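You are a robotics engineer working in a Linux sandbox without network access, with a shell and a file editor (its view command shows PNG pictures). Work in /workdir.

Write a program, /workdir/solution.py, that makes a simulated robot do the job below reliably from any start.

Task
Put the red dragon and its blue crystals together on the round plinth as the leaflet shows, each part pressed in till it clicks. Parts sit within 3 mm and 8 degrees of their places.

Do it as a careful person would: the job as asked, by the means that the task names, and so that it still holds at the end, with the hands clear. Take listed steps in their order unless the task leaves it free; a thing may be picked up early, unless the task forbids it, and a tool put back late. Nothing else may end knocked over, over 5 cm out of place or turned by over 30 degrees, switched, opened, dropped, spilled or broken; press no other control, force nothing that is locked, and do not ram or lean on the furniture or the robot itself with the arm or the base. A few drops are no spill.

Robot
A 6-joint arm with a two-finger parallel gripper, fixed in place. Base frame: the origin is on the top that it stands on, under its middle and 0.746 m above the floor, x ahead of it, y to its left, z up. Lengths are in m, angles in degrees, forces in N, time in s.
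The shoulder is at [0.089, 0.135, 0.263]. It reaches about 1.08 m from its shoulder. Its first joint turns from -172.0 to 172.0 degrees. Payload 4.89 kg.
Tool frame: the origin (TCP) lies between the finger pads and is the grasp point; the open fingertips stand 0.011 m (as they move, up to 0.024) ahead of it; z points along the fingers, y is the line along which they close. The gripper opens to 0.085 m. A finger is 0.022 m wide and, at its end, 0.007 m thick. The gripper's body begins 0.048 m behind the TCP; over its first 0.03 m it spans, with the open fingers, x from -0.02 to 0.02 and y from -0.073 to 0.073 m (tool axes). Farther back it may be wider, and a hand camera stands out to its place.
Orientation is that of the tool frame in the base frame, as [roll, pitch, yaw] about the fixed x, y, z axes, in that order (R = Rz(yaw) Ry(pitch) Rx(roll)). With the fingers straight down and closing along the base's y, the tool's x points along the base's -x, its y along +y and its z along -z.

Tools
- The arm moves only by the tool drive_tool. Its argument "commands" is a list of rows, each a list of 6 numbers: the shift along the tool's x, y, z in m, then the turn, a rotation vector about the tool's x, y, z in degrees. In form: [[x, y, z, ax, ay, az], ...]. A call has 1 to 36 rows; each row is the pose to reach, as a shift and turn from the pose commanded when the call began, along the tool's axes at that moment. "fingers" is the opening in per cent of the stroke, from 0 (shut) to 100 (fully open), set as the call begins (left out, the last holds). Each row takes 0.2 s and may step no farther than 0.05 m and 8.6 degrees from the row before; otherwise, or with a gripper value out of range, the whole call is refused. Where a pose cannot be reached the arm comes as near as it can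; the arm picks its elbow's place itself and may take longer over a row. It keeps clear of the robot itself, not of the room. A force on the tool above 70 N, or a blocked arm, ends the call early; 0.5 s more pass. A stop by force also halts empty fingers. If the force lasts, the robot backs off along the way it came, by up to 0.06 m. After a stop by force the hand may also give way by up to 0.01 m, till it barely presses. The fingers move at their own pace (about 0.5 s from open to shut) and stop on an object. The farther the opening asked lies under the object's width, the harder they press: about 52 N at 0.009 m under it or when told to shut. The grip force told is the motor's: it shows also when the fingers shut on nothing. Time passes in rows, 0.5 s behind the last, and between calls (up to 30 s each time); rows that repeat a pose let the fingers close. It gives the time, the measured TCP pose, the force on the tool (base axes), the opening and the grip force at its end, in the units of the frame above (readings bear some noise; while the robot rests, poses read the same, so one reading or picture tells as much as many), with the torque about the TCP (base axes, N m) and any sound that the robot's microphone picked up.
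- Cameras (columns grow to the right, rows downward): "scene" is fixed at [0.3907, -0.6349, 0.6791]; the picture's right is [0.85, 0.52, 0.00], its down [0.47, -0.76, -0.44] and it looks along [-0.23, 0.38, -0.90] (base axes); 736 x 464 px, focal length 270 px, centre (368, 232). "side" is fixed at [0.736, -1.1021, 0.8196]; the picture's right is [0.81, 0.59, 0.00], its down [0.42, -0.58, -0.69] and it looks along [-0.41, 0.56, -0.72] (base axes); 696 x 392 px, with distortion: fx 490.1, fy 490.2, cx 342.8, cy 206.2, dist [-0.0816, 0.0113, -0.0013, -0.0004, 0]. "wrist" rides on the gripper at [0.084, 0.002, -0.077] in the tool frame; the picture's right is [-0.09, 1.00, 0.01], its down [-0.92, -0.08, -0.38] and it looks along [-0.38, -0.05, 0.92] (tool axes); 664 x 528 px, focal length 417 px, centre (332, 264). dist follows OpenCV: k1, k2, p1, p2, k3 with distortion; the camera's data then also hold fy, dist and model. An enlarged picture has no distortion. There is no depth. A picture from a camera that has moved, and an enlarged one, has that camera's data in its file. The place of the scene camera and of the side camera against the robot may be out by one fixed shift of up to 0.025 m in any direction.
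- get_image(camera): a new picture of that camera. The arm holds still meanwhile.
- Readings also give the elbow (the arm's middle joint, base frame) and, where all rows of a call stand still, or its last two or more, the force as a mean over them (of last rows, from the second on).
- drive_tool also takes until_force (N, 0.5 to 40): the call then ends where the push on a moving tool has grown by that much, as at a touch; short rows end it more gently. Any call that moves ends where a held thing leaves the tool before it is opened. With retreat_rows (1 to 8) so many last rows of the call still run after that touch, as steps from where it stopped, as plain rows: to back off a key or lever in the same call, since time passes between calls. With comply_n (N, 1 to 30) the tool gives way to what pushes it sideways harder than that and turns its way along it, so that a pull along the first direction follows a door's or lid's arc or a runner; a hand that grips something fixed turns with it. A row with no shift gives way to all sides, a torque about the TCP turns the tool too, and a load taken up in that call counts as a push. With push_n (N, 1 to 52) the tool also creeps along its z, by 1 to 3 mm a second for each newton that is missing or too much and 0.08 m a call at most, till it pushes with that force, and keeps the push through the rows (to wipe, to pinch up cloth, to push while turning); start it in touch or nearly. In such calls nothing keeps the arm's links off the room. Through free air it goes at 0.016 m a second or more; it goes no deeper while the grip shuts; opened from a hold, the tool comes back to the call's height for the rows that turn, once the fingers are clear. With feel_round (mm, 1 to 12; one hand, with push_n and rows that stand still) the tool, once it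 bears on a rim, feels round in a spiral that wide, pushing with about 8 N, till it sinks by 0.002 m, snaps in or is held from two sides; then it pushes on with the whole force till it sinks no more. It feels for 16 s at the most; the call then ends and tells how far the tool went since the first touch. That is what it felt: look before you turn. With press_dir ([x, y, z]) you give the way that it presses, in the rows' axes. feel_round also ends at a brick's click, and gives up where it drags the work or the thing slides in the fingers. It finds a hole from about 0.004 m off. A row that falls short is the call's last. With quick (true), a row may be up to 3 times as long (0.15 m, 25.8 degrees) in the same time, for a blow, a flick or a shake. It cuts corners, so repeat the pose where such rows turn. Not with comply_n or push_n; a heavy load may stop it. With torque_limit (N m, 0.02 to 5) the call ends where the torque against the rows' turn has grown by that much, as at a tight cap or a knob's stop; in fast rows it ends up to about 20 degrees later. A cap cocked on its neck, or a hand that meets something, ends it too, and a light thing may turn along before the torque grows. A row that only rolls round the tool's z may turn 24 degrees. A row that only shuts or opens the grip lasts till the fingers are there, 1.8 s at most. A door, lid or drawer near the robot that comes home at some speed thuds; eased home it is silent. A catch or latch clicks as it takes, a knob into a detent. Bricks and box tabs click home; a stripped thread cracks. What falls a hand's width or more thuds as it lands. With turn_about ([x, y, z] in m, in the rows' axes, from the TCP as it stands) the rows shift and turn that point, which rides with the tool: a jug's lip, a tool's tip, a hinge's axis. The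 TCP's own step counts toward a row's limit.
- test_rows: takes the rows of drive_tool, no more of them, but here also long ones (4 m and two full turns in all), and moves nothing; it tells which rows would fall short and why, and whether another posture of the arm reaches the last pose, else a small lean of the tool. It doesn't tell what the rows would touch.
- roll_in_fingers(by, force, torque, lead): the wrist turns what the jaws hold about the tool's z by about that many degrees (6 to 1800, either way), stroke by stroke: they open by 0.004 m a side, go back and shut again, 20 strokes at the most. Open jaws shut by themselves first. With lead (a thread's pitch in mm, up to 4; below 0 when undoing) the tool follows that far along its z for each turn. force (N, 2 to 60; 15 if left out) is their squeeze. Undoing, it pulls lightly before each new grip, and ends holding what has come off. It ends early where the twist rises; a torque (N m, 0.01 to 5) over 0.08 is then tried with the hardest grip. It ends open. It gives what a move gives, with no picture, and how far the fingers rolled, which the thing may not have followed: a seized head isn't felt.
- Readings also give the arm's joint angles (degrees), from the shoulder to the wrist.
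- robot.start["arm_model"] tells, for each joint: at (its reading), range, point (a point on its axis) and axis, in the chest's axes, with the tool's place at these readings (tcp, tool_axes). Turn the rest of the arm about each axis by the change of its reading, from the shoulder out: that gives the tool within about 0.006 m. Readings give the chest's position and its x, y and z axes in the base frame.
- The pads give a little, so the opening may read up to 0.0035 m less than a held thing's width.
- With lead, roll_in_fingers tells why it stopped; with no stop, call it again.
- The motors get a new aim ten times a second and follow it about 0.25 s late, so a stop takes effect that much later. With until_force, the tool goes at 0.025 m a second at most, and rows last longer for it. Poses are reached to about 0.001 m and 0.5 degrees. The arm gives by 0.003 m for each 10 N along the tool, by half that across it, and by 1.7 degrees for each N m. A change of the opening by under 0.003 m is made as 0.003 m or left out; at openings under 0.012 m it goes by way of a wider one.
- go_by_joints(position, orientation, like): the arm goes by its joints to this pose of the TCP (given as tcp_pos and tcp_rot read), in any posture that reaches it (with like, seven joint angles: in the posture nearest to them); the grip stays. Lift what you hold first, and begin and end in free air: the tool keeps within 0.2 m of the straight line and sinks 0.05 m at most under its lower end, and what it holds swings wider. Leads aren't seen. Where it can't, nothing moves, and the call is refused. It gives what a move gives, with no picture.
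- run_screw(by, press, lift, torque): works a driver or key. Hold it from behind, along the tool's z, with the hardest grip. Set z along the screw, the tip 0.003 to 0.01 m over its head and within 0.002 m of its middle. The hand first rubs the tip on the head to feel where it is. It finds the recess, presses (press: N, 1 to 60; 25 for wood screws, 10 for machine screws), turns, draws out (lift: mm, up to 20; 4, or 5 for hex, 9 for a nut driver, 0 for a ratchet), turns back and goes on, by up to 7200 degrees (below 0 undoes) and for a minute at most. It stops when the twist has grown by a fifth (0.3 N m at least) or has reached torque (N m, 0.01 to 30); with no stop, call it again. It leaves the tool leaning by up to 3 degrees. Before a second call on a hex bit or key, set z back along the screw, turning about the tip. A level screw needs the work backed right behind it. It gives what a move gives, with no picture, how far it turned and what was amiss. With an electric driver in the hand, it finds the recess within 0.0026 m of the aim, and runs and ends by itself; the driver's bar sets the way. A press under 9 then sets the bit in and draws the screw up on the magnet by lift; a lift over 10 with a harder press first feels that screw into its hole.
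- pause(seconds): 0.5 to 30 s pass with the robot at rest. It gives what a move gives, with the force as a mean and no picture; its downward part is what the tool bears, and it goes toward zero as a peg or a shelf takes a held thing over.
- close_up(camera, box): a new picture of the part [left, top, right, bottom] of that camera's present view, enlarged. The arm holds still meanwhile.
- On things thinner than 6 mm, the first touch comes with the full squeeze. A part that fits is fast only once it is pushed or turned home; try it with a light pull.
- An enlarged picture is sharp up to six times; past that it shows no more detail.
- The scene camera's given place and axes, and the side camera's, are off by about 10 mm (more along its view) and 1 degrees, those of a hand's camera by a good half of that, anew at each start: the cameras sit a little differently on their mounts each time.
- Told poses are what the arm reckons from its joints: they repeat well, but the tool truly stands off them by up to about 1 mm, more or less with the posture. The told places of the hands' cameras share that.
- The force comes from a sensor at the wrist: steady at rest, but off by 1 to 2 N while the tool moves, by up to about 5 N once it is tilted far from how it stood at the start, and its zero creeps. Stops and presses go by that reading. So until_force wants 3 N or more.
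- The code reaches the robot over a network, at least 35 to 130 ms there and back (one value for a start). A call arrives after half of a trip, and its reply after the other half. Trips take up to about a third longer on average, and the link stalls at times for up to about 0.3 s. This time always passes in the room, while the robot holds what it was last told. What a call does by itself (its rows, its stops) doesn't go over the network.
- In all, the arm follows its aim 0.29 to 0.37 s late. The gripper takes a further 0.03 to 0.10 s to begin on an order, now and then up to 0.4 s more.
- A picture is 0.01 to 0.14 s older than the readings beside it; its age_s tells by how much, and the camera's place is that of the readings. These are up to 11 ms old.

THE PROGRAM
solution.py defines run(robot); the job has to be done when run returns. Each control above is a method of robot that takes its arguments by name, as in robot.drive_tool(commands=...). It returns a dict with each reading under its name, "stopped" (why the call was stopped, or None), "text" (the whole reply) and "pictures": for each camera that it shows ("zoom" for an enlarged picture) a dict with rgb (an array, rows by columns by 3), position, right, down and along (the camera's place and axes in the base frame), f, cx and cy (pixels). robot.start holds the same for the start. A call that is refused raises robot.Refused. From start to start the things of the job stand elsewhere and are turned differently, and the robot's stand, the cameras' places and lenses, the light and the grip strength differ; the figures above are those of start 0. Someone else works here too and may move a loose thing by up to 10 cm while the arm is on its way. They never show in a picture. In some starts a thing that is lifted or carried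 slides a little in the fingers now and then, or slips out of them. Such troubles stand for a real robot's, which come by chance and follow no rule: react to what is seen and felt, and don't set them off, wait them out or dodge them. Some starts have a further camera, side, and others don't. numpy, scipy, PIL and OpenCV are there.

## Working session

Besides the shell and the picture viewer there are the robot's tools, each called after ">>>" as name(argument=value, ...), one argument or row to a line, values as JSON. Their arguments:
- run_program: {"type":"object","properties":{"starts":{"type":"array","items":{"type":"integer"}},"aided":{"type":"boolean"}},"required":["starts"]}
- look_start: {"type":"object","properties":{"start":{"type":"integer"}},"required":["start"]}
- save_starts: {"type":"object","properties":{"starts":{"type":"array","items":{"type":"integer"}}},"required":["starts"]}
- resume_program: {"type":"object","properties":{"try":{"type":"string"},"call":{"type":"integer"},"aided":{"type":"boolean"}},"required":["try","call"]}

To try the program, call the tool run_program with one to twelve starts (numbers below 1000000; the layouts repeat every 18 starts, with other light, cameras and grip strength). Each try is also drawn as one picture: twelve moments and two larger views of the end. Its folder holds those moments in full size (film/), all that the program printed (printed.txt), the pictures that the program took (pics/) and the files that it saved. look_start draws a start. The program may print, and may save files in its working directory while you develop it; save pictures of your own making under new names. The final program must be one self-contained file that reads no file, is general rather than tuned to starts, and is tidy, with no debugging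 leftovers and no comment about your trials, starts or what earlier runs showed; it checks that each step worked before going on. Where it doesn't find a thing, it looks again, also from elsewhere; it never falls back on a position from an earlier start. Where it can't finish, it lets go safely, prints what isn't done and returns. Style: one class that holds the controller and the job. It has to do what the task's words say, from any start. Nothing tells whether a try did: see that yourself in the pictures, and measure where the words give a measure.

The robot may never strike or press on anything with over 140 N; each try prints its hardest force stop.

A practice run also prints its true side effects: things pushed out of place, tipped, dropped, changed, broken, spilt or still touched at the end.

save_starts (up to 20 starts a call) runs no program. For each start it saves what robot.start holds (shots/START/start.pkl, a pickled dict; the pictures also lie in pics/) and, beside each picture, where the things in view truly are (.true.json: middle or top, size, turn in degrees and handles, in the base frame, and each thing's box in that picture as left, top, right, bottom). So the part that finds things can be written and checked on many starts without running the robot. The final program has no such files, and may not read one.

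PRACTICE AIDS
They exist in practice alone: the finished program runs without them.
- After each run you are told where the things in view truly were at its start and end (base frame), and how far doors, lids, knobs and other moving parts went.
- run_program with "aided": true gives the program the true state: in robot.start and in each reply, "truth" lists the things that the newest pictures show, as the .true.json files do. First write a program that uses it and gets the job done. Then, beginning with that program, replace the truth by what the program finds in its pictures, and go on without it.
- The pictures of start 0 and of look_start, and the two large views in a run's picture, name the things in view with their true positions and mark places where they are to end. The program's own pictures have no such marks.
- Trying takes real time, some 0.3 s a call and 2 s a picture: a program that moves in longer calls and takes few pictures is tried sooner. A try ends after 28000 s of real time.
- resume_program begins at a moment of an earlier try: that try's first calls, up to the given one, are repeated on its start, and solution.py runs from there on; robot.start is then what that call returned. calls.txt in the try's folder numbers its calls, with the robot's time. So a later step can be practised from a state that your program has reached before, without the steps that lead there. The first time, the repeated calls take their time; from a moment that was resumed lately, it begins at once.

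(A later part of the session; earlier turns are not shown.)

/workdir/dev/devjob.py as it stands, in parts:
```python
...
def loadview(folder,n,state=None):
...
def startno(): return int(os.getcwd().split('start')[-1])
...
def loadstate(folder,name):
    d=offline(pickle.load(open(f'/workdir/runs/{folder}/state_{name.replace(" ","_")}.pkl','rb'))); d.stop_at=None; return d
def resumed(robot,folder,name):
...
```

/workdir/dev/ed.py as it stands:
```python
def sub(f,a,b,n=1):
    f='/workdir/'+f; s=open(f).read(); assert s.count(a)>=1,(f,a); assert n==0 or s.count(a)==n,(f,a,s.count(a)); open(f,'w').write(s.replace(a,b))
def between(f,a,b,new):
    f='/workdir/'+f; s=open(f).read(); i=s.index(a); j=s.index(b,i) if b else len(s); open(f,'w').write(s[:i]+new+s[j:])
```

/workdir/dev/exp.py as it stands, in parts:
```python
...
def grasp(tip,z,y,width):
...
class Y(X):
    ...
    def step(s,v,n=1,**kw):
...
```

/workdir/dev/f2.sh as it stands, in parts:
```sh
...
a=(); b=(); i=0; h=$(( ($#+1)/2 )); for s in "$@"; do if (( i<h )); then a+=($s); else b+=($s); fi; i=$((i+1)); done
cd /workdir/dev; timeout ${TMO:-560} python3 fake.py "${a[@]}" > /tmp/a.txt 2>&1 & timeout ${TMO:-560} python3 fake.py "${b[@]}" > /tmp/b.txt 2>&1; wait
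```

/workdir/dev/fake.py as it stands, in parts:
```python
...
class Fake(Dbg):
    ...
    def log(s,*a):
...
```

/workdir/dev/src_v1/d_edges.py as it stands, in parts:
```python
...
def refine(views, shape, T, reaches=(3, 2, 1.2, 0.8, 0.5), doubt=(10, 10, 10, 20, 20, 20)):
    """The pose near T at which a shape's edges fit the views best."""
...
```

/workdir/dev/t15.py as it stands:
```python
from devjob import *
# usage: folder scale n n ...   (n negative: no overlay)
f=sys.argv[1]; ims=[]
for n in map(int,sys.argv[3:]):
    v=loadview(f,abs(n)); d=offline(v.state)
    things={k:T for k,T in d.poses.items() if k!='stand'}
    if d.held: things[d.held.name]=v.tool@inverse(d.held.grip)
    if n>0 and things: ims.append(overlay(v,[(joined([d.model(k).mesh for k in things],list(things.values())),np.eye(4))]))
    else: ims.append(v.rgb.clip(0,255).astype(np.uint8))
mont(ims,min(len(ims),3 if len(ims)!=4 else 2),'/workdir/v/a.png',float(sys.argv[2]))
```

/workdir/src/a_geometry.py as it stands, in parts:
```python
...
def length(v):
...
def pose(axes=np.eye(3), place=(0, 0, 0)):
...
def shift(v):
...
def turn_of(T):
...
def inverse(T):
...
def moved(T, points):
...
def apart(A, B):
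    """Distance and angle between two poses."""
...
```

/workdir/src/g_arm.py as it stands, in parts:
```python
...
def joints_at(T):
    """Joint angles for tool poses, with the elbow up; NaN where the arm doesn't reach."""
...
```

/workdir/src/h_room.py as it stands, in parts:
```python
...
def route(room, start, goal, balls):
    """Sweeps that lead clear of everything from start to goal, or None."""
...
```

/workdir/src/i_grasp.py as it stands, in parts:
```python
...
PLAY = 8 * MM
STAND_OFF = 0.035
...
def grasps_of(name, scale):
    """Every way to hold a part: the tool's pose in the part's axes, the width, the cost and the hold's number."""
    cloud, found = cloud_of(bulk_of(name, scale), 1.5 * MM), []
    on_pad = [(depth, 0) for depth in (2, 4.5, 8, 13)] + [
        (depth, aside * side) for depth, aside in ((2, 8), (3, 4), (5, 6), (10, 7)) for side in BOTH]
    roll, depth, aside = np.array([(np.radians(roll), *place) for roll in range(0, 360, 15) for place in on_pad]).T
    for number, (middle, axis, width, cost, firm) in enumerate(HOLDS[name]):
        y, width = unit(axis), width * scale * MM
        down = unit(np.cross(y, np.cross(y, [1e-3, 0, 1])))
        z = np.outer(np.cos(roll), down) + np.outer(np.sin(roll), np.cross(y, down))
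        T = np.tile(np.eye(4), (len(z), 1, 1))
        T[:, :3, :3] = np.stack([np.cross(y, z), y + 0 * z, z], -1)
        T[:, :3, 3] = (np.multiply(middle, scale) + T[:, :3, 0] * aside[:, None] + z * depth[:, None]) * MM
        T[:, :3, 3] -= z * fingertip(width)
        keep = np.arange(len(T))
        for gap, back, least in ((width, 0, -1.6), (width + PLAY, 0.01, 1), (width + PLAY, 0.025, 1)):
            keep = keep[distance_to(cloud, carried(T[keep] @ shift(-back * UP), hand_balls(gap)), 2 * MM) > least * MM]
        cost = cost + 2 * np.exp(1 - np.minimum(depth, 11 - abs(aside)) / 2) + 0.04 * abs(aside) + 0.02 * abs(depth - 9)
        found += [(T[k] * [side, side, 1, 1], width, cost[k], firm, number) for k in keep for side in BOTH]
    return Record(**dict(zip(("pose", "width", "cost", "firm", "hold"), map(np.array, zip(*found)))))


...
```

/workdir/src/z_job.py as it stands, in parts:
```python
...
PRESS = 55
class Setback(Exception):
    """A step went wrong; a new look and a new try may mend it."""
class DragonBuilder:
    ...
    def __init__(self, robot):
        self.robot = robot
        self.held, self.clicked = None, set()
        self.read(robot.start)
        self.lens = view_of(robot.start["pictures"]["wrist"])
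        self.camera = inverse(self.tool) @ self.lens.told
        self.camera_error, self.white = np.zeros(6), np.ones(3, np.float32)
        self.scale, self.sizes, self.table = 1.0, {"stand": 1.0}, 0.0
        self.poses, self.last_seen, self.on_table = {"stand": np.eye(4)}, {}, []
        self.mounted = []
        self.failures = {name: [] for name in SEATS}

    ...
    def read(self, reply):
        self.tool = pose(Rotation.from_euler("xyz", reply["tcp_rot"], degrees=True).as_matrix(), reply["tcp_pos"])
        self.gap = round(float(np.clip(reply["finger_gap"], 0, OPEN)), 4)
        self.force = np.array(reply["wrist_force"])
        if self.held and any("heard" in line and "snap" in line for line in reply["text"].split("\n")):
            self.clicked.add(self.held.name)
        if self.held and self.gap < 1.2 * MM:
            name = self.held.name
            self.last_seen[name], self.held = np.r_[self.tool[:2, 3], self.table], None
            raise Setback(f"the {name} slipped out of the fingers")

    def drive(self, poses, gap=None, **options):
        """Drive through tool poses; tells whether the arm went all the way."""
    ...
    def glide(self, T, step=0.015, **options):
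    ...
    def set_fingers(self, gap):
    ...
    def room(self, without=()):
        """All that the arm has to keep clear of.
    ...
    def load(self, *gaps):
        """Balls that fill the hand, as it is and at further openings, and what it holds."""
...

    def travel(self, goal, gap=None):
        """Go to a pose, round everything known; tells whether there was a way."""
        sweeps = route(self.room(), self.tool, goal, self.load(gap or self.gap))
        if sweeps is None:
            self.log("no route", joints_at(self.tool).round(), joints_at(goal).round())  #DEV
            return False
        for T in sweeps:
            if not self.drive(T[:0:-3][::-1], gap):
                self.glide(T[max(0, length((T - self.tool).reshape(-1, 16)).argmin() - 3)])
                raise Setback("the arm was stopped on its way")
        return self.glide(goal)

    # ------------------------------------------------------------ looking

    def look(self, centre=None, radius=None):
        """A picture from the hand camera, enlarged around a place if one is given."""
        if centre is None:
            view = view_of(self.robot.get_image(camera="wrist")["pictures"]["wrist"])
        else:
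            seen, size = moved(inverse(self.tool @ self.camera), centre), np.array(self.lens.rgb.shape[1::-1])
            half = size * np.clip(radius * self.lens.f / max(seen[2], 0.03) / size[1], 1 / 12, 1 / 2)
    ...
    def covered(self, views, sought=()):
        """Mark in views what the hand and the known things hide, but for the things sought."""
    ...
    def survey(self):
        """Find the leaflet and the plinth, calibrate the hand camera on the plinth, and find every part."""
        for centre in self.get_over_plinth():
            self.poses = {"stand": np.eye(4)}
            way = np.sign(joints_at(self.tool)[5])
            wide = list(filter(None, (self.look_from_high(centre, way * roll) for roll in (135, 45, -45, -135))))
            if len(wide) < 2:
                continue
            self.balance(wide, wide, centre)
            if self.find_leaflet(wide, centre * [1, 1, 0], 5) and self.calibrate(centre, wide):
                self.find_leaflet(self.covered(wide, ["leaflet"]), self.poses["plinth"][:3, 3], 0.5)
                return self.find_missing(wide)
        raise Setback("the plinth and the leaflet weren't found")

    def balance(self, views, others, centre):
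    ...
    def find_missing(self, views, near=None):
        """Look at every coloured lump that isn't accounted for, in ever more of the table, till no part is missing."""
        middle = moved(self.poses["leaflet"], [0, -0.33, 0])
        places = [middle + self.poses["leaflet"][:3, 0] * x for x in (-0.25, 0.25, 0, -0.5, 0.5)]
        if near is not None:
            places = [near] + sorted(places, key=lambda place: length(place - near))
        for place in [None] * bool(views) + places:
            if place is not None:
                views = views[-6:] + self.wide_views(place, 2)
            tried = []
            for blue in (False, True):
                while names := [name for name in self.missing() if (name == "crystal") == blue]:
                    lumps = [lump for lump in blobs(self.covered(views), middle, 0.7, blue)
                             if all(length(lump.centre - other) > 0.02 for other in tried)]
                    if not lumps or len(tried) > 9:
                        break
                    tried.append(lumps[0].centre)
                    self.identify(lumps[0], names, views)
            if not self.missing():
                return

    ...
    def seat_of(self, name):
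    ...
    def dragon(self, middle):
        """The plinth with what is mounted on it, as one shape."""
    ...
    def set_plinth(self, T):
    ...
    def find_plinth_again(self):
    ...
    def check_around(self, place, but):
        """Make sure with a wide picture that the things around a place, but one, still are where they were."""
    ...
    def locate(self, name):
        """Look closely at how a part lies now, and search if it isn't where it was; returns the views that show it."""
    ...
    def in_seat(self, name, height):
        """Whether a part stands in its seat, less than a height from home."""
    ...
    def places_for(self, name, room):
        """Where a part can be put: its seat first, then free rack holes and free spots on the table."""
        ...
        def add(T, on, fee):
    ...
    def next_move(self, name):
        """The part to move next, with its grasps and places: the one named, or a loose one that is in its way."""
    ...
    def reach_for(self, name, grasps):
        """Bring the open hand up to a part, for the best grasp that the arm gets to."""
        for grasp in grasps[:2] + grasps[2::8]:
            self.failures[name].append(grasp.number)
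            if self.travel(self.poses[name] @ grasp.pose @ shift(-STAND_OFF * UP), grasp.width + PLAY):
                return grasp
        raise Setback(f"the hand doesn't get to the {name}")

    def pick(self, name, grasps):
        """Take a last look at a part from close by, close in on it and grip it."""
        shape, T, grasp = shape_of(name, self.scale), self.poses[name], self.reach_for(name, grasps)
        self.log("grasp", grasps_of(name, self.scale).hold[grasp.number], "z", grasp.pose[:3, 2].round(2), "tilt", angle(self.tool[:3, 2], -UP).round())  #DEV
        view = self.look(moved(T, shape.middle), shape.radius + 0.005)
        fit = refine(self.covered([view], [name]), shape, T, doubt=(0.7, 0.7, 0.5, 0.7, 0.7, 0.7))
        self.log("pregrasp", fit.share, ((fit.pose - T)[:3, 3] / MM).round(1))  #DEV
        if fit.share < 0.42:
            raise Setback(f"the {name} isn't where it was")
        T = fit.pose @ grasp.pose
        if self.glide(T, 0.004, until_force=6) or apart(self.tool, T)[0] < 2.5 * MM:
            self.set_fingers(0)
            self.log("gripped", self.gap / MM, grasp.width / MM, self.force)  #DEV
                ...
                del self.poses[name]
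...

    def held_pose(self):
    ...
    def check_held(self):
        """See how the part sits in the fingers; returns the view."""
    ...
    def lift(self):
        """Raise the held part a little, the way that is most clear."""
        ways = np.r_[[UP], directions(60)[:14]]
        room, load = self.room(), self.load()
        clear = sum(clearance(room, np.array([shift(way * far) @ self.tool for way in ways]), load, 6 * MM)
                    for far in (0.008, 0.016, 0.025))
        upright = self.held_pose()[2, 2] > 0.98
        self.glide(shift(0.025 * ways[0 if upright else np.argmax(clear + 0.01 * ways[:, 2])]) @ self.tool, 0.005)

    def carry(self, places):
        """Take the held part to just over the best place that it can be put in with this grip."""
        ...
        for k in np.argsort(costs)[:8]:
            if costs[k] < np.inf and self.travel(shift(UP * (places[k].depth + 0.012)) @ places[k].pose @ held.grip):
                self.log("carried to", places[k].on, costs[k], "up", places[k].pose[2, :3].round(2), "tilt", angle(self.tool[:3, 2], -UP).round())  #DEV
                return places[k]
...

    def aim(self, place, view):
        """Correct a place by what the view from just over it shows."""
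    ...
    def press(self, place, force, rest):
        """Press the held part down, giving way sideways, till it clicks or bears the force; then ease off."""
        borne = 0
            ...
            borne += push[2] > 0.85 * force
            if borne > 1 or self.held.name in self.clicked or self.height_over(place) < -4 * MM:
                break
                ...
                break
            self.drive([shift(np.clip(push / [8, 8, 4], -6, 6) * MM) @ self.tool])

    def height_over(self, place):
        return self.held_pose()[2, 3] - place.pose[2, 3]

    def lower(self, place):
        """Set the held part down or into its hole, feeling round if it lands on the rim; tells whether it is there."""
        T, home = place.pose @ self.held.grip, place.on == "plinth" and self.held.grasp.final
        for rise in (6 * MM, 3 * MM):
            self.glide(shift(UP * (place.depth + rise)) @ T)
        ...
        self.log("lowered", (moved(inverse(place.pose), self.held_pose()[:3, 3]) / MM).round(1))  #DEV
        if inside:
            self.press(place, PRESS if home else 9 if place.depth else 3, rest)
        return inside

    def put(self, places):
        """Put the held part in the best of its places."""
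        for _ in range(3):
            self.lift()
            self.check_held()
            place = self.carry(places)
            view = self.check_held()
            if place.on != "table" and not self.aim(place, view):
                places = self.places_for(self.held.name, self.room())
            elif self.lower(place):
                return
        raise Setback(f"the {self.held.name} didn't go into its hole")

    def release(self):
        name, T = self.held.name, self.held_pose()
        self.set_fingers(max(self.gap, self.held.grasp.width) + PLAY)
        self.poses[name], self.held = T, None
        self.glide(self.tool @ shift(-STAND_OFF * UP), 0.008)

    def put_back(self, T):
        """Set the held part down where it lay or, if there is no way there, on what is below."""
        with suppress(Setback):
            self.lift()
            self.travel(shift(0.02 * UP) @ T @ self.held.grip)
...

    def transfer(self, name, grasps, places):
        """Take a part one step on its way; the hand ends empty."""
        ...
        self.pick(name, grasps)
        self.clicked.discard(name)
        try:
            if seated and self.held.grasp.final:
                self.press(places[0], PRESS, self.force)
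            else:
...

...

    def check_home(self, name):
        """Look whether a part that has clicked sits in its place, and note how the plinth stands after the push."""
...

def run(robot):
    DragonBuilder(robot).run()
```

```bash
cd /workdir && grep -n -B4 "isn't where" runs/021_start3/log.txt | cut -c1-160 | head -30; grep -n "stopped" runs/021_start7/log.txt | cut -c1-220 | head
```

```text
28-[186s p36] locate crystal 0.96 [0. 0.263] up [-1. -0. 0.01]
29-[186s p36] plan crystal 19.34 ['table', 'plinth'] () 0
30-[194s p36] grasp 8 z [ 0.95 -0.17 0.26] tilt 18.0
31-[194s p37] pregrasp 0.0 [0. 0. 0.]
32:[194s p37] SETBACK the crystal isn't where it was
33-[204s p40] locate crystal 0.96 [0. 0.105] up [-1. -0. 0.01]
34-[204s p40] plan crystal 22.66 ['table', 'plinth'] () 0
35-[210s p40] grasp 8 z [ 0.95 -0.17 0.26] tilt 19.0
36-[210s p41] pregrasp 0.0 [0. 0. 0.]
37:[210s p41] SETBACK the crystal isn't where it was
38-[221s p44] locate crystal 0.96 [0. 0.11] up [-1. -0. 0.01]
39-[221s p44] plan crystal 25.71 ['table', 'plinth'] () 0
40-[228s p44] grasp 8 z [ 0.95 -0.17 0.26] tilt 18.0
41-[228s p45] pregrasp 0.0 [0. 0. 0.]
42:[228s p45] SETBACK the crystal isn't where it was
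43-[239s p48] locate crystal 0.95 [0. 0.059] up [-1. -0. 0.01]
44-[239s p48] plan crystal 29.0 ['table', 'plinth'] () 0
45-[245s p48] grasp 8 z [ 0.95 -0.17 0.26] tilt 19.0
46-[245s p49] pregrasp 0.0 [0. 0. 0.]
47:[245s p49] SETBACK the crystal isn't where it was
93:[356s p62] stopped stopped in row 9: the held thing left the tool; the commanded pose is now the measured one [2.5, -1.0, -3.6]
108:[413s p71] stopped stopped in row 10: it sank and bears again, or is held from two sides; the commanded pose is now the measured [-1.2, -3.9, 4.6]
169:[546s p91] stopped stopped in row 10: it sank and bears again, or is held from two sides; the commanded pose is now the measured [0.5, 1.4, 0.4]
196:[615s p99] stopped t: 617.4 tcp_pos: [0.4125, -0.6545, 0.0583] tcp_rot: [158.4, -67.9, 78.7] wrist_force: [2.8, -2.0, -3.4] momen [2.8, -2.0, -3.4]
197:[617s p99] stopped t: 618.4 tcp_pos: [0.4121, -0.6535, 0.0581] tcp_rot: [159.8, -67.6, 77.9] wrist_force: [3.0, -2.1, -3.3] momen [3.0, -2.1, -3.3]
199:[620s p99] stopped t: 637.2 tcp_pos: [0.4083, -0.6471, 0.049] tcp_rot: [159.8, -67.6, 77.5] wrist_force: [-0.2, -7.2, 7.2] mean f [-0.2, -7.2, 7.2]
224:[688s p107] stopped stopped in row 10: it sank and bears again, or is held from two sides; the commanded pose is now the measured [0.0, 0.6, 1.3]
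249:[750s p115] stopped stopped in row 10: it sank and bears again, or is held from two sides; the commanded pose is now the measured [0.0, -6.6, 2.7]
269:[799s p121] stopped stopped in row 10: it sank and bears again, or is held from two sides; the commanded pose is now the measured [0.8, -0.5, 0.5]
```

```bash
cd /workdir && python dev/t15.py 021_start3 0.7 37 35; cat src/d_edges.py | sed -n 60,115p; sed -n 276,286p src/z_job.py; sed -n 190,200p runs/021_start7/log.txt | cut -c1-200
```

```text
    score = slope / (slope + 5)
    for colour, feature in ((RED, redness(profile) / 0.2), (BLUE, blueness(profile) / 0.3),
                            (HOLE, -np.log(profile.sum(2) + 20) / 0.1)):
        side = (edges.colours == colour) @ [1, -1]
        if colour == RED:
            side = side * ~np.isin(edges.colours, (SKIN, HOLE)).any(1)
        score *= np.where(side[:, None] == 0, 1, np.clip(fall(feature) * side[:, None], 0.03, 1))
    peak = (slope >= np.roll(slope, 1, 1)) & (slope > np.roll(slope, -1, 1)) & (abs(steps) <= reach + 1)
    best = (score * peak / (1 + (steps / reach) ** 2)).argmax(1).clip(1, 2 * half - 1)
    row = np.arange(len(best))
    a, b, c = (slope[row, best + k] for k in (-1, 0, 1))
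    offset = steps[best] + np.clip(0.5 * (c - a) / np.maximum(2 * b - a - c, 1e-6), -1, 1)
    return pixels + edges.normals * offset[:, None], np.clip((score * peak)[row, best] * 2.2 - 0.3, 0, 1)


def fit_edges(views, mesh, placed, doubt, reaches):
    """Refine the unknowns x of placed(x, k), the mesh's transform into the axes of view k.

    doubt holds each unknown's standard deviation about zero, reaches the search widths in mm.
    Returns x, its covariance and, for each view, the share of edges that are where they should be."""
    x, prior = np.zeros(len(doubt)), np.diag(1.0 / np.square(doubt))
    for stage, reach in enumerate(reaches):
        if stage % 2 == 0:
            edges = [visible_edges(view, mesh, view.pose @ placed(x, k)) for k, view in enumerate(views)]
        terms = []
        for k, (view, edge) in enumerate(zip(views, edges)):
            if len(edge.points) < 20:
                continue
            pixels = np.array([to_pixels(view, moved(placed(x + d, k), edge.points))
                               for d in np.eye(len(x) + 1, len(x), -1) * 1e-3])
            width = max(2.5, reach * MM / edge.pixel)
            found, sure = match_edges(view, edge, pixels[0], width)
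            terms.append((((pixels[1:] - pixels[0]) * edge.normals).sum(2).T / 1e-3,
                          ((found - pixels[0]) * edge.normals).sum(1), sure, np.full(len(sure), width),
                          np.full(len(sure), max(1.0, 0.3 * MM / edge.pixel))))
        if not terms:
            return x, np.diag(np.square(doubt)), 0.0
        slopes, misses, sure, width, close = map(np.concatenate, zip(*terms))
        step = np.zeros(len(x))
        for softness in (0.6, 0.4, 0.25, 0.25):
            weight = 0.1 * sure / (1 + ((misses - slopes @ step) / (softness * width)) ** 2) / close ** 2
            normal = slopes.T @ (slopes * weight[:, None]) + prior
            step = np.linalg.solve(normal, slopes.T @ (weight * misses) - prior @ x)
        x = x + step
    return x, np.linalg.inv(normal), np.mean((sure > 0.15) & (abs(misses - slopes @ step) < close))


def refine(views, shape, T, reaches=(3, 2, 1.2, 0.8, 0.5), doubt=(10, 10, 10, 20, 20, 20)):
    """The pose near T at which a shape's edges fit the views best."""
    cameras = [inverse(view.pose) for view in views]
    x, covariance, share = fit_edges(
        views, shape.mesh,
        lambda x, k: shift(np.r_[x[6 + 2 * k:][:2], 0] * MM) @ cameras[k] @ nudged(T, x, shape.middle),
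        np.r_[doubt, np.repeat([view.doubt for view in views], 2)], reaches)
    return Record(pose=nudged(T, x, shape.middle), share=share, doubt=np.sqrt(covariance.diagonal()[:6]))
        if len(views) < 2 or not lumps:
            return
        lump = max(lumps, key=lambda other: other.size / (0.02 + length(other.centre - lump.centre)) ** 2)

        def unlikeness(name):
            points = thinned(self.model(name).skin, 6 * MM)
            radius = np.percentile(length(points - points.mean(0)), 90)
            return (abs(np.log(len(points) / lump.size)) + 2 * abs(np.log(radius / lump.radius))
                    + ((name in WINGS) != (lump.top > self.table + 0.085)))

        fits = {}
[602s p97] pregrasp 0.95 [ 0.1 -0.1 0.2]
[606s p97] gripped 20.3 18.37 [-0.1 0.6 2.3]
[608s p98] in hand 0.93 [0.3 0.3 0.5] [ 0.5 0. -0.1] sd [0.4 0.3 0.5 0.3 0.4 0.9] gap 20.3
[615s p98] carried to left rack 6.86 up [0. 0. 1.] tilt 76.0
[615s p99] in hand 0.58 [-6.6 5.3 1.9] [ 10.3 9.3 -24.4] sd [1.3 0.4 0.9 0.9 1.3 1.8] gap 14.8
[615s p99] aim 0.92 [ 0.2 0.2 -0.1] -0.07
[615s p99] stopped t: 617.4 tcp_pos: [0.4125, -0.6545, 0.0583] tcp_rot: [158.4, -67.9, 78.7] wrist_force: [2.8, -2.0, -3.4] momen [2.8, -2.0, -3.4]
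[617s p99] stopped t: 618.4 tcp_pos: [0.4121, -0.6535, 0.0581] tcp_rot: [159.8, -67.6, 77.9] wrist_force: [3.0, -2.1, -3.3] momen [3.0, -2.1, -3.3]
[620s p99] feel from 14.51
[620s p99] stopped t: 637.2 tcp_pos: [0.4083, -0.6471, 0.049] tcp_rot: [159.8, -67.6, 77.5] wrist_force: [-0.2, -7.2, 7.2] mean f [-0.2, -7.2, 7.2]
[637s p99] lowered [-4.4 -9.1 8. ]
```

View /workdir/v/a.png

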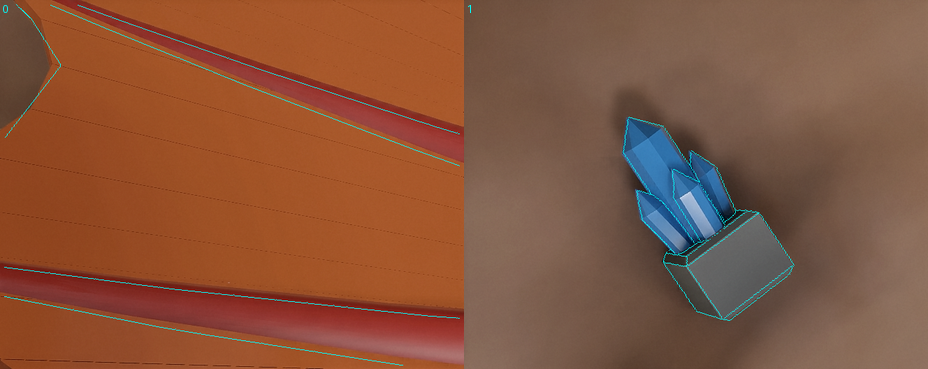

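```bash
cd /workdir && cp -r src dev/src_v2 && grep -h "heard" runs/02[1]*/log.txt runs/018*/log.txt | sed 's/.*heard/heard/; s/\[.*//' | sort | uniq -c; cat > /tmp/e.py <<'EOF'
import sys; sys.path.insert(0,'/workdir/dev')
from ed import *
Z='src/z_job.py'
sub(Z,'''        self.held, self.clicked = None, set()
''','''        self.held, self.fast, self.pressed = None, set(), set()
''')
between(Z,'''        if self.held and any("heard"''','''            name = self.held.name
''','''        if self.held and any("heard" in line and "snap" in line for line in reply["text"].split("\\n")):
            self.fast.add(self.held.name)
        if self.held and (self.gap < 1.2 * MM or reply["gripper_force"] < 3):
''')
between(Z,'''    def travel(''','''    # ------------------------------------------------------------ looking''','''    def travel(self, goal, gap=None, gentle=0.0):
        """Go to a pose round everything known, by feel for a last gentle stretch; tells whether there was a way."""
        sweeps = route(self.room(), self.tool, goal, self.load(gap or self.gap))
        if sweeps is None:
            self.log("no route", joints_at(self.tool).round(), joints_at(goal).round())  #DEV
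            return False
        for T in sweeps:
            rows = T[:0:-3][::-1]
            far = np.flatnonzero(length((rows - goal)[:, :3, 3]) >= gentle).max(initial=-1) + 1
            if not (self.drive(rows[:far], gap) and self.drive(rows[far:], gap, until_force=10)):
                self.glide(T[max(0, length((T - self.tool).reshape(-1, 16)).argmin() - 3)])
                raise Setback("the arm was stopped on its way")
        return self.glide(goal)

''')
sub(Z,"grasp.width + PLAY):\n                return grasp","grasp.width + PLAY, 0.04):\n                return grasp")
sub(Z,'''        if fit.share < 0.42:
''','''        if 0 < fit.share < 0.42:
''')
sub(Z,'''            if costs[k] < np.inf and self.travel(shift(UP * (places[k].depth + 0.012)) @ places[k].pose @ held.grip):
''','''            over = shift(UP * (places[k].depth + 0.012)) @ places[k].pose
            if costs[k] < np.inf and self.travel(over @ held.grip, gentle=0.03):
''')
sub(Z,'''        """Raise the held part a little, the way that is most clear."""
''','''        """Raise the held part a little, the way that is most clear.

        It is carried in a light grip, since a hard one flings a part that slips."""
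        if self.gap > 7.5 * MM:
            self.set_fingers(self.gap - 3.5 * MM)
''')
sub(Z,'''            if borne > 1 or self.held.name in self.clicked or''','''            if borne > 1 or self.held.name in self.fast or''')
sub(Z,'''        """Press the held part down, giving way sideways, till it clicks or bears the force; then ease off."""''',
'''        """Press the held part down, giving way sideways, then ease off; tells whether it bore the force with no click."""''')
sub(Z,'''            self.drive([shift(np.clip(push / [8, 8, 4], -6, 6) * MM) @ self.tool])
''','''            self.drive([shift(np.clip(push / [8, 8, 4], -6, 6) * MM) @ self.tool])
        return borne > 1

    def press_home(self, place, rest):
        """Press a part in till it clicks; if it bears the full push twice, it has clicked unheard before."""
        if self.press(place, PRESS, rest):
            self.fast |= self.pressed & {self.held.name}
            self.pressed.add(self.held.name)
''')
sub(Z,'''        if inside:
            self.press(place, PRESS if home else 9 if place.depth else 3, rest)
''','''        if inside and home:
            self.press_home(place, rest)
        elif inside:
            self.press(place, 9 if place.depth else 3, rest)
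''')
between(Z,'''    def put(self''','''    def put_back''','''    def put(self, places):
        """Put the held part in the best of its places."""
        for _ in range(4):
            self.lift()
            self.check_held()
            place, grip = self.carry(places), self.held.grip
            self.set_fingers(0)
            view = self.check_held()
            if np.greater(apart(grip, self.held.grip), (3 * MM, 4)).any():
                continue
            if place.on != "table" and not self.aim(place, view):
                places = self.places_for(self.held.name, self.room())
            elif self.lower(place):
                return
        raise Setback(f"the {self.held.name} didn't go into its hole")

    def release(self):
        held, T = self.held, self.held_pose()
        self.poses[held.name], self.held = T, None
        self.set_fingers(max(self.gap, held.grasp.width) + PLAY)
        self.glide(self.tool @ shift(-STAND_OFF * UP), 0.008)

''')
sub(Z,'''            self.lift()
            self.travel(shift(0.02 * UP) @ T @ self.held.grip)''','''            self.travel(shift(0.02 * UP) @ T @ self.held.grip, gentle=0.03)''')
sub(Z,'''        for _ in range(4):
            self.lift()
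            self.check_held()
            place, grip = self.carry(places), self.held.grip
            self.set_fingers(0)
            view = self.check_held()
            if np.greater(apart(grip, self.held.grip), (3 * MM, 4)).any():
                continue
            if place.on != "table" and not self.aim(place, view):
                places = self.places_for(self.held.name, self.room())
            elif self.lower(place):
                return
''','''        self.lift()
        for _ in range(4):
            self.check_held()
            place, grip = self.carry(places), self.held.grip
            self.set_fingers(0)
            view = self.check_held()
            if place.on != "table" and not self.aim(place, view):
                places = self.places_for(self.held.name, self.room())
            elif np.less(apart(grip, self.held.grip), (3 * MM, 4)).all() and self.lower(place):
                return
            self.lift()
''')
sub(Z,'''        self.clicked.discard(name)
''','')
sub(Z,'''self.press(places[0], PRESS, self.force)''','''self.press_home(places[0], self.force)''')
between(Z,'''    def check_home''','''def run(robot)''','''    def check_plinth(self, views, place):
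        """Note how the plinth stands after a part was pushed into it."""
        fit = refine(self.covered(views, ["plinth"] + self.mounted), self.dragon(place), self.poses["plinth"],
                     (6, 4, 3, 2, 1.2, 0.8, 0.5), (3, 3, 0.2, 0.02, 0.02, 2))
        self.log("plinth after", fit.share, ((fit.pose - self.poses["plinth"])[:3, 3] / MM).round(1))  #DEV
        if fit.share > 0.5:
            self.set_plinth(fit.pose)
        else:
            self.find_plinth_again()

    def advance(self, name):
        """Look how a part lies and take it one step on; tells whether it has clicked and sits in its place."""
        if name in self.poses and name not in self.fast:
            self.check_around(self.poses[name][:3, 3], name)
        views = self.locate(name)
        if not views:
            raise Setback(f"the {name} wasn't found")
        if name in self.fast or apart(self.poses[name], self.seat_of(name))[0] < 0.015:
            self.check_plinth(views, self.poses[name][:3, 3])
            E = inverse(self.seat_of(name)) @ self.poses[name]  #DEV
            self.log("SEATED", name, name in self.fast, (E[:3, 3] / MM).round(1), turn_of(E).round(1))  #DEV
        if name in self.fast and self.in_seat(name, 3 * MM):
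            self.mounted.append(name)
            self.set_plinth(self.poses["plinth"])
            return True
        self.fast.discard(name)
        self.transfer(*self.next_move(name))
        return False

    def keep_trying(self, tries, step, *things):
        """Repeat a step till it succeeds."""
        trouble = "a part didn't click home"
        for _ in range(tries):
            try:
                if step(*things):
                    return
            except (Setback, self.robot.Refused) as setback:
                self.log("SETBACK", setback)  #DEV
                trouble = setback
        raise Setback(trouble)

    def run(self):
        try:
            self.keep_trying(3, self.survey)
            for name in SEATS:
                self.checkpoint(name)  #DEV
                self.keep_trying(16, self.advance, name)
            print("The dragon and its crystals are mounted.")
        except Setback as trouble:
            print(f"Stopped: {trouble}. Not mounted: {', '.join(name for name in SEATS if name not in self.mounted)}.")
        with suppress(Setback):
            self.travel(shift(0.08 * UP) @ self.tool)


''')
sub(Z,'''                return self.find_missing(wide)
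''','''                self.find_missing(wide)
                return True
''')
sub(Z,'''        places = [middle + self.poses["leaflet"][:3, 0] * x for x in (-0.25, 0.25, 0, -0.5, 0.5)]
''','''        places = [moved(self.poses["leaflet"], [x, y, 0]) for y, row in ((-0.33, (-0.25, 0.25, 0, -0.5, 0.5)),
                                                                         (-0.05, (-0.4, 0.4))) for x in row]
''')
sub('src/i_grasp.py','''    on_pad = [(depth, 0) for depth in (2, 4.5, 8, 13)] + [
        (depth, aside * side) for depth, aside in ((2, 8), (3, 4), (5, 6), (10, 7)) for side in BOTH]''',
'''    on_pad = [(depth, 0) for depth in (2, 4.5, 6.5, 9, 13)] + [
        (depth, aside * side) for depth, aside in ((2, 8), (3, 4), (5, 6), (7, 4), (10, 7)) for side in BOTH]''')
sub('src/i_grasp.py','''cost = cost + 2 * np.exp(1 - np.minimum(depth, 11 - abs(aside)) / 2) + 0.04 * abs(aside) + 0.02 * abs(depth - 9)''',
'''cost = cost + 6 * np.exp(-(np.minimum(depth, 11 - abs(aside)) / 5.5) ** 2) + 0.04 * abs(aside)''')
EOF
python /tmp/e.py; cat dev/fake.py dev/f2.sh
```

```text
      1 heard: pop 
     31 heard: snap 
      3 heard: thud 
from devjob import *
from t16 import why
def random_layout(seed):
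    r=np.random.default_rng(seed); d=Fake.__new__(Fake); d.scale=[0.9,0.96,1.03][seed//10%3]; d.table=r.uniform(-.01,0.002); d.sizes={'stand':1.0,'leaflet':1.0}
    h=r.choice([90,90,90,135,135,180,-90])+r.uniform(-5,5)
    y={90:(60,210),135:(30,120),180:(80,210),-90:(-200,-150)}[int(round(h/45)*45)]
    B=turn(UP*h)@shift([-r.uniform(.52,.6),-r.uniform(*y)*MM,d.table])
    P=d.poses={'stand':np.eye(4),'leaflet':B@level([r.uniform(-.05,.05),r.uniform(.25,.29),0],r.uniform(-6,6))}
    for w,k,x in zip(WINGS,RACKS,(-1,1)):
        P[k]=B@shift([.19*x,0,0]); P[w]=P[k]@shift(UP*RACK_TOP*d.scale*MM)@turn([0,2.3*x,0])
    for n in ['plinth','body','tail','head','neck','crystal']:
        tree=cKDTree(np.concatenate([moved(T,d.model(o).skin) for o,T in P.items()]))
        while True:
            if n=='plinth': T=B@level([r.uniform(-.09,.09),r.uniform(-.16,.03),0],r.uniform(0,360)); pts=moved(T,d.model(n).skin[::7])
            else:
                ups=[u for u in RESTS[n] if u[2]!=1]; up=ups[r.integers(len(ups))]
                tilt=pose(Rotation.align_vectors(UP,up)[0].as_matrix())@shift(-shape_of(n,d.scale).middle); b=bulk_of(n,d.scale)
                x=r.uniform(*{'body':(-.4,-.15),'tail':(-.35,.1)}.get(n,(-.07,.39)))
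                T=B@level([x,r.uniform(-.265,.12),-moved(tilt,b)[:,2].min()],r.uniform(0,360))@tilt; pts=moved(T,b[::3])
                if length((pts-P['plinth'][:3,3])[:,:2]).min()<.089*d.scale or (abs(pts[:,:2]-[.006,-.032])<[.146,.183]).all(1).any(): continue
            if tree.query(pts,distance_upper_bound=.003)[0].min()>1: P[n]=T; break
    return d
class Fake(Dbg):
    t=0; quiet=True; force=0
    def press(s,*a): s.clicked.add(s.held.name); s.story+='p'
    def log(s,*a):
        s.lines.append(a)
        if not s.quiet: super().log(*a)
    def drive(s,poses,gap=None,**o):
        s.tool=np.array(poses[-1]); s.t+=.2*len(poses)+.5
        if gap is not None: s.gap=round(float(min(gap,OPEN)),4)
        return True
    def check_around(s,p,but): list(islice(s.look_round(p,0.05,0.38,s.poses.keys()-{"stand","leaflet"}),1))
    def locate(s,n):
        sh=shape_of(n,s.scale); k=len(list(islice(s.look_round(moved(s.poses[n],sh.middle),sh.radius,sought=[n]),2)))
        if k<2: s.log('SETBACK','fewviews')
        return [1]
    def check_home(s,n): s.locate(n); return True
    def check_held(s): return 1
    def aim(s,p,v): return True
    def pick(s,name,grasps):
        T=s.poses[name]; grasp=s.reach_for(name,grasps)
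        s.tool=T@grasp.pose; s.gap=round(grasp.width,4); s.held=Record(name=name,grip=grasp.pose,grasp=grasp); del s.poses[name]
        s.story+=f' {name[0] if name!=s.tag else ""}h{grasps_of(name,s.scale).hold[grasp.number]}'
    def lower(s,place):
        s.tool=place.pose@s.held.grip; s.story+={'plinth':'P','table':'T'}.get(place.on,'R')
        if place.on=='plinth' and s.held.grasp.final: s.clicked.add(s.held.name)
        return True
    def put_back(s,T): s.tool=T@s.held.grip; s.story+='B'; s.release()
    def next_move(s,n):
        try: return super().next_move(n)
        except Setback: raise KeyError
def play(seed,quiet=True):
    if seed<100: d=from_db(seed); d.__class__=Fake
    else: d=random_layout(seed)
    d.camera=loadstate('018_start5','head').camera; d.mounted=[]; d.held=None; d.clicked=set(); d.failures={n:[] for n in SEATS}; d.gap=OPEN; d.lines=[]; d.quiet=quiet; d.story=''; d.last_seen={}
    d.on_table=[moved(d.poses[n],shape_of(n,d.scale).middle) for n in SEATS if n in d.poses and n not in WINGS]
    c=d.poses['plinth'][:3,3]; d.tool=level([*c[:2],.36],heading(c-SHOULDER)+166)@turn([180,0,0]); t0=time.time()
    while joint_room(joints_at(d.tool))<2: d.tool=turn(UP*2,SHOULDER)@d.tool
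    for n in SEATS:
        d.tag=n; d.story+=' |'+n[:2]
        try:
            if n in d.poses: d.mount(n); continue
        except (KeyError,Setback) as e:
            d.story+=' FAIL'+('r' if isinstance(e,Setback) else '')
            if not quiet: why(d,n); why(d,n,d.seat_of(n))
        d.mounted.append(n); d.set_plinth(d.poses['plinth'])
    print(seed,d.story,'| noroute',sum(l[0]=='no route' for l in d.lines),'setb',sum(l[0]=='SETBACK' for l in d.lines),f'{time.time()-t0:.0f}s',flush=True); return d
if __name__=='__main__':
    for s in sys.argv[1:]: play(int(s),len(sys.argv)>2)
#!/bin/bash
# two processes over the given seeds
a=(); b=(); i=0; h=$(( ($#+1)/2 )); for s in "$@"; do if (( i<h )); then a+=($s); else b+=($s); fi; i=$((i+1)); done
cd /workdir/dev; timeout ${TMO:-560} python3 fake.py "${a[@]}" > /tmp/a.txt 2>&1 & timeout ${TMO:-560} python3 fake.py "${b[@]}" > /tmp/b.txt 2>&1; wait
```

```bash
cd /workdir && grep -l "heard: pop" runs/*/log.txt runs/*/printed.txt; grep -h -B14 -A12 "heard: pop" runs/02[1]*/log.txt runs/018*/log.txt | cut -c1-150
```

```text
runs/021_start1/log.txt
[473s p75] locate right wing 0.82 [0.001 1.818] up [ 0.01 -0.01 1. ]
[473s p75] plinth after 0.72 [ 0.2 -0. -0.1]
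[473s p75] SEATED right wing [ 0.4 0.2 -1.1] [-0.6 -0.4 -1.3]
[473s p75] === checkpoint left wing call 330
[483s p78] locate left wing 0.82 [0.001 0.09 ] up [-0.05 -0.01 1. ]
[483s p78] plan left wing 0.79 ['plinth'] () 0
[489s p78] grasp 0 z [ 0.26 0. -0.97] tilt 12.0
[489s p79] pregrasp 0.91 [-0.4 -0.4 0.2]
[493s p79] gripped 12.0 11.11 [ 1.5 -0.4 0.5]
[495s p80] in hand 0.88 [ 0.3 -0. -0.3] [-0.6 -1.2 0.3] sd [0.4 0.3 0.4 0.2 0.4 0.1] gap 12.0
[499s p80] carried to plinth 0.08 up [-0. -0. 1.] tilt 14.0
[499s p81] in hand 0.86 [ 0.1 -0.1 0.4] [0.1 0.4 0. ] sd [0.4 0.3 0.5 0.2 0.4 0.1] gap 12.0
[499s p81] aim 0.63 [-0.3 0. -0. ] 0.1
[503s p81] feel from 8.43
[503s p81] heard: pop [0.0, -0.7, 8.8]
[521s p81] lowered [4.6 0.7 1.2]
[521s p81] press [4.6 0.7 1.2] [-0.3 -0.9 7.9]
[522s p81] press [4.6 0.5 0.9] [ 0.2 0.4 13. ]
[523s p81] press [4.4 0.4 0.8] [ 0. 0.7 15.5]
[523s p81] heard: snap [0.2, 1.2, 19.1]
[524s p81] press [ 4.2 0.2 -0.2] [-0.1 1. 18.2]
[532s p81] TRUE dragon wing [ 0.533 -0.433 0.125] -> [ 0.505 -0.317 0.126] 105.0 0
[536s p83] locate left wing 0.63 [0.005 1.833] up [-0.01 -0.02 1. ]
[536s p83] plinth after 0.64 [-0.5 0.2 0.1]
[536s p83] SEATED left wing [ 0.7 1.3 -1.1] [-1.2 0.5 -1.6]
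[536s p83] === checkpoint neck call 369
[540s p84] plinth check 0.71 doubted []
```

```bash
cd /workdir && grep -h "heard\|checkpoint" runs/021_start1/log.txt | cut -c1-150; python dev/t15.py 021_start1 0.7 81 82 83; python -c "
import sys; sys.path.insert(0,'dev')
from devjob import *
for n in (75,83,len(glob.glob('runs/021_start1/views/*'))):
    v=loadview('021_start1',n)
    for t in v.truth: print(n,{k:t[k] for k in t if k not in ('box','size')})
"
```

```text
[126s p27] === checkpoint crystal call 84
[163s p33] heard: snap [-0.4, -2.6, 10.9]
[177s p35] === checkpoint body call 120
[263s p47] heard: snap [2.0, 3.8, 24.8]
[277s p49] === checkpoint tail call 191
[409s p65] heard: snap [-1.8, 3.3, 24.2]
[423s p67] === checkpoint right wing call 289
[458s p73] heard: snap [-5.9, 0.9, 20.2]
[473s p75] === checkpoint left wing call 330
[503s p81] heard: pop [0.0, -0.7, 8.8]
[523s p81] heard: snap [0.2, 1.2, 19.1]
[536s p83] === checkpoint neck call 369
[631s p95] heard: snap [-2.5, 7.6, 16.9]
[645s p97] === checkpoint head call 436
[776s p115] heard: snap [-0.9, 0.3, 18.3]
75 {'name': 'dragon plinth', 'centre': [0.528, -0.372, 0.013], 'yaw': 104.0, 'tilt': 0, 'foot_top_z': [0.0, 0.026]}
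75 {'name': 'crystal cluster', 'centre': [0.565, -0.328, 0.041], 'yaw': 15.0, 'tilt': 0, 'foot_top_z': [0.019, 0.064]}
75 {'name': 'dragon body', 'centre': [0.52, -0.374, 0.053], 'yaw': 104.0, 'tilt': 0, 'foot_top_z': [0.019, 0.087]}
75 {'name': 'dragon tail', 'centre': [0.46, -0.375, 0.103], 'yaw': 104.0, 'tilt': 0, 'foot_top_z': [0.064, 0.142]}
75 {'name': 'dragon wing', 'centre': [0.533, -0.433, 0.125], 'yaw': 102.0, 'tilt': 0, 'foot_top_z': [0.074, 0.177]}
75 {'name': 'dragon wing', 'centre': [0.212, -0.208, 0.063], 'yaw': 129.0, 'tilt': 2, 'foot_top_z': [0.01, 0.117]}
75 {'name': 'dragon neck', 'centre': [0.257, -0.37, 0.009], 'yaw': 52.0, 'tilt': 95, 'foot_top_z': [-0.005, 0.024]}
75 {'name': 'dragon head', 'centre': [0.319, -0.413, 0.009], 'yaw': 69.0, 'tilt': 99, 'foot_top_z': [-0.011, 0.029]}
83 {'name': 'dragon plinth', 'centre': [0.528, -0.372, 0.013], 'yaw': 104.0, 'tilt': 0, 'foot_top_z': [0.0, 0.026]}
83 {'name': 'crystal cluster', 'centre': [0.565, -0.328, 0.041], 'yaw': 15.0, 'tilt': 0, 'foot_top_z': [0.019, 0.064]}
83 {'name': 'dragon body', 'centre': [0.52, -0.375, 0.054], 'yaw': 104.0, 'tilt': 0, 'foot_top_z': [0.02, 0.088]}
83 {'name': 'dragon tail', 'centre': [0.459, -0.375, 0.104], 'yaw': 104.0, 'tilt': 0, 'foot_top_z': [0.065, 0.143]}
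83 {'name': 'dragon wing', 'centre': [0.533, -0.433, 0.126], 'yaw': 102.0, 'tilt': 0, 'foot_top_z': [0.075, 0.178]}
83 {'name': 'dragon wing', 'centre': [0.505, -0.317, 0.126], 'yaw': 105.0, 'tilt': 0, 'foot_top_z': [0.075, 0.178]}
83 {'name': 'dragon neck', 'centre': [0.257, -0.37, 0.009], 'yaw': 52.0, 'tilt': 95, 'foot_top_z': [-0.005, 0.024]}
83 {'name': 'dragon head', 'centre': [0.319, -0.413, 0.009], 'yaw': 69.0, 'tilt': 99, 'foot_top_z': [-0.011, 0.029]}
117 {'name': 'dragon plinth', 'centre': [0.528, -0.373, 0.013], 'yaw': 104.0, 'tilt': 0, 'foot_top_z': [0.0, 0.026]}
117 {'name': 'crystal cluster', 'centre': [0.564, -0.328, 0.041], 'yaw': 15.0, 'tilt': 0, 'foot_top_z': [0.019, 0.064]}
117 {'name': 'dragon body', 'centre': [0.52, -0.374, 0.054], 'yaw': 104.0, 'tilt': 0, 'foot_top_z': [0.02, 0.088]}
117 {'name': 'dragon tail', 'centre': [0.459, -0.375, 0.104], 'yaw': 104.0, 'tilt': 0, 'foot_top_z': [0.065, 0.143]}
117 {'name': 'dragon wing', 'centre': [0.533, -0.432, 0.126], 'yaw': 102.0, 'tilt': 0, 'foot_top_z': [0.075, 0.178]}
117 {'name': 'dragon wing', 'centre': [0.505, -0.316, 0.126], 'yaw': 105.0, 'tilt': 0, 'foot_top_z': [0.075, 0.178]}
117 {'name': 'dragon neck', 'centre': [0.551, -0.366, 0.104], 'yaw': 105.0, 'tilt': 0, 'foot_top_z': [0.079, 0.13]}
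117 {'name': 'dragon head', 'centre': [0.566, -0.363, 0.144], 'yaw': 104.0, 'tilt': 2, 'foot_top_z': [0.12, 0.168]}
117 {'name': 'leaflet', 'centre': [0.162, -0.536, 0.128], 'yaw': 118.0, 'tilt': 0, 'foot_top_z': [0.0, 0.255]}
```

View /workdir/v/a.png

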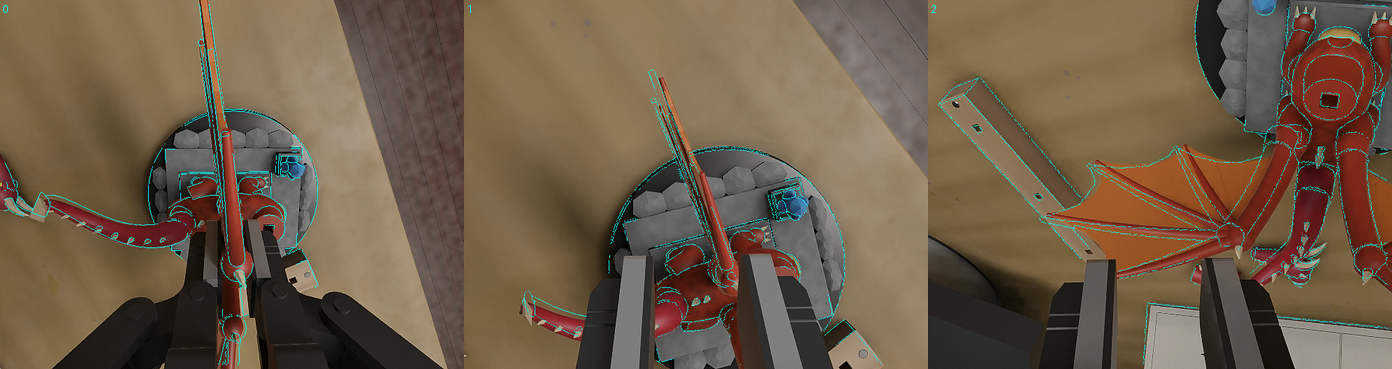

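```bash
cd /workdir && grep -h SEATED runs/021*/log.txt runs/018*/log.txt | cut -d']' -f2- | sort; cat > /tmp/e.py <<'EOF'
import sys; sys.path.insert(0,'/workdir/dev')
from ed import *
Z='src/z_job.py'
between(Z,'''    def lower(self''','''        if inside and home''','''    def feel_for_hole(self, place, rest):
        """Slide the held part over the rim in a spiral, in strokes too short to lever anything loose, till it sinks."""
        turns = np.sqrt(np.arange(151) * 0.36)
        spiral = 0.4 * MM * turns[:, None] * np.c_[np.cos(2 * np.pi * turns), np.sin(2 * np.pi * turns), 0 * turns]
        for _ in range(70):
            push = self.force - rest
            self.log("   feel", len(spiral), (moved(inverse(place.pose), self.held_pose()[:3, 3]) / MM).round(1), (push @ place.pose[:3, :3]).round(1))  #DEV
            if self.height_over(place) < place.depth - 4.5 * MM:
                return True
            down = UP * np.clip((push[2] - 6) / 4, -2, 1) * MM
            if push[2] < 3.5:
                self.drive([shift(down + np.clip(push / 8, -0.7, 0.7) * [MM, MM, 0]) @ self.tool])
            elif len(spiral) > 3:
                self.drive([shift(down + point - spiral[0]) @ self.tool for point in spiral[1:4]])
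                spiral = spiral[3:]
        return False

    def lower(self, place):
        """Set the held part down or into its hole; tells whether it is there."""
        T, home = place.pose @ self.held.grip, place.on == "plinth" and self.held.grasp.final
        for rise in (6 * MM, 3 * MM):
            self.glide(shift(UP * (place.depth + rise)) @ T)
        rest = self.force
        self.glide(shift(-2 * MM * UP) @ T, 0.001, until_force=3.5)
        inside = not place.depth or self.feel_for_hole(place, rest)
        self.log("lowered", (moved(inverse(place.pose), self.held_pose()[:3, 3]) / MM).round(1))  #DEV
''')
sub('dev/devjob.py','d.stop_at=None; return d','d.stop_at=None; [d.__dict__.setdefault(k,set()) for k in ("fast","pressed")]; return d')
EOF
python /tmp/e.py; cat > solution.py <<'EOF'
import sys; sys.path.insert(0,'/workdir/dev')
from devjob import *
def run(robot):
    sys.stdout=open('log.txt','w')
    d=resumed(robot,f'021_start{startno()}','tail')
    try:
        for name in SEATS:
            if name not in d.mounted: d.checkpoint(name); d.keep_trying(6,d.advance,name)
    except Exception: traceback.print_exc(file=sys.stdout)
    sys.stdout.flush()
EOF
```

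```text
 SEATED body [ 0.1 0.1 -0.1] [ 0.1 -0.1 -0. ]
 SEATED body [ 0.4 -0.1 0.4] [-0.1 -0.1 -0.1]
 SEATED body [ 0.5  0.5 -0. ] [ 0.1 -0.  -0.4]
 SEATED body [-0.1 0.1 -0. ] [ 0. 0. -0.1]
 SEATED body [0.1 0.5 0.2] [ 0.2 0.1 -0.3]
 SEATED body [0.2 0.3 0.3] [-0. 0.1 -0.1]
 SEATED body [0.7 0.  0.7] [-0.1  0.  -0.1]
 SEATED crystal [ 0.1 0.2 -0.2] [ 0. 0.1 -90. ]
 SEATED crystal [ 0.3 -0.   0.7] [-0.1 -0.1 -0.2]
 SEATED crystal [-0. 0.1 -0.1] [-0. -0. 0.]
 SEATED crystal [-0. 0.1 -0.4] [ 0.2 0.1 89.8]
 SEATED crystal [-0.1 -0. -0.2] [-0. 0. 89.9]
 SEATED crystal [-0.1 0.3 -0.2] [ -0.4 -0. -179.4]
 SEATED crystal [-0.2  0.  -0.4] [ 0.1 -0.  89.8]
 SEATED crystal [0.1 0. 0.4] [ 0. 0.1 -89.6]
 SEATED head [ 0.1 -0. 0.3] [-0.6 -0.7 -0.2]
 SEATED head [ 0.4 -0.1 -0.1] [0.3 0. 0. ]
 SEATED head [ 0.6 -0.2  0.1] [3.  0.9 0.5]
 SEATED head [0. 0.3 0.1] [-2.5 -0.7 -0.6]
 SEATED head [0.4 0.2 1.9] [-2.1 -0.7 0.6]
 SEATED head [0.4 0.3 0.7] [-0.1  0.6 -0.1]
 SEATED left wing [ 0. -0.1 -0.3] [-0.5 0.7 -0.6]
 SEATED left wing [ 0.6  0.2 -0.9] [-0.5  0.5 -0.2]
 SEATED left wing [ 0.7 1.3 -1.1] [-1.2 0.5 -1.6]
 SEATED left wing [-0.1 0.1 -0.3] [-0.6 0.7 -1.1]
 SEATED left wing [-0.2 -0.4 -0. ] [-0.7 0.7 -0.1]
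 SEATED left wing [0.7 0.1 1.1] [-0.5  0.9 -0.2]
 SEATED neck [ 0. -0.1 1.1] [-0.1 0.3 0.2]
 SEATED neck [ 0.3 0.1 -0.1] [ 0.1 -0.6 2.9]
 SEATED neck [ 0.4  0.2 -0.6] [0.  0.1 0.5]
 SEATED neck [-0. -0. 0.2] [ 0. 0.3 -0.3]
 SEATED neck [0.2 0. 0. ] [ 0.1 -0.1 -0.2]
 SEATED neck [0.8 0.5 0.4] [ 0.  -0.3  0. ]
 SEATED right wing [ 0.2 0.3 -0.6] [-0.5 -0.5 -0. ]
 SEATED right wing [ 0.3 0.2 -0.2] [-0.6 -0.6 0.1]
 SEATED right wing [ 0.4 0.2 -1.1] [-0.6 -0.4 -1.3]
 SEATED right wing [ 1.6 -0.7  0.7] [-0.5 -1.  -1.2]
 SEATED right wing [-0.2 -0.1 -0.1] [-0.6 -0.5 -0.5]
 SEATED right wing [0.3 0.2 0.1] [-0.6 -0.6 -0.6]
 SEATED tail [ 0.1 -0.1 -0.2] [ 0.1 -0.7 0.3]
 SEATED tail [ 0.2 0. -0. ] [ 0.3 -0.4 0.2]
 SEATED tail [ 0.4 -0.3 0.3] [ 0.2 -0.5 0.2]
 SEATED tail [0.4 0.1 0.4] [ 0.1 -0.2 2.6]
 SEATED tail [0.6 0.  0.3] [ 0.2 -0.9  1.1]
 SEATED tail [1.6 0.3 0.7] [ 0.2 -0.8  0.7]
```

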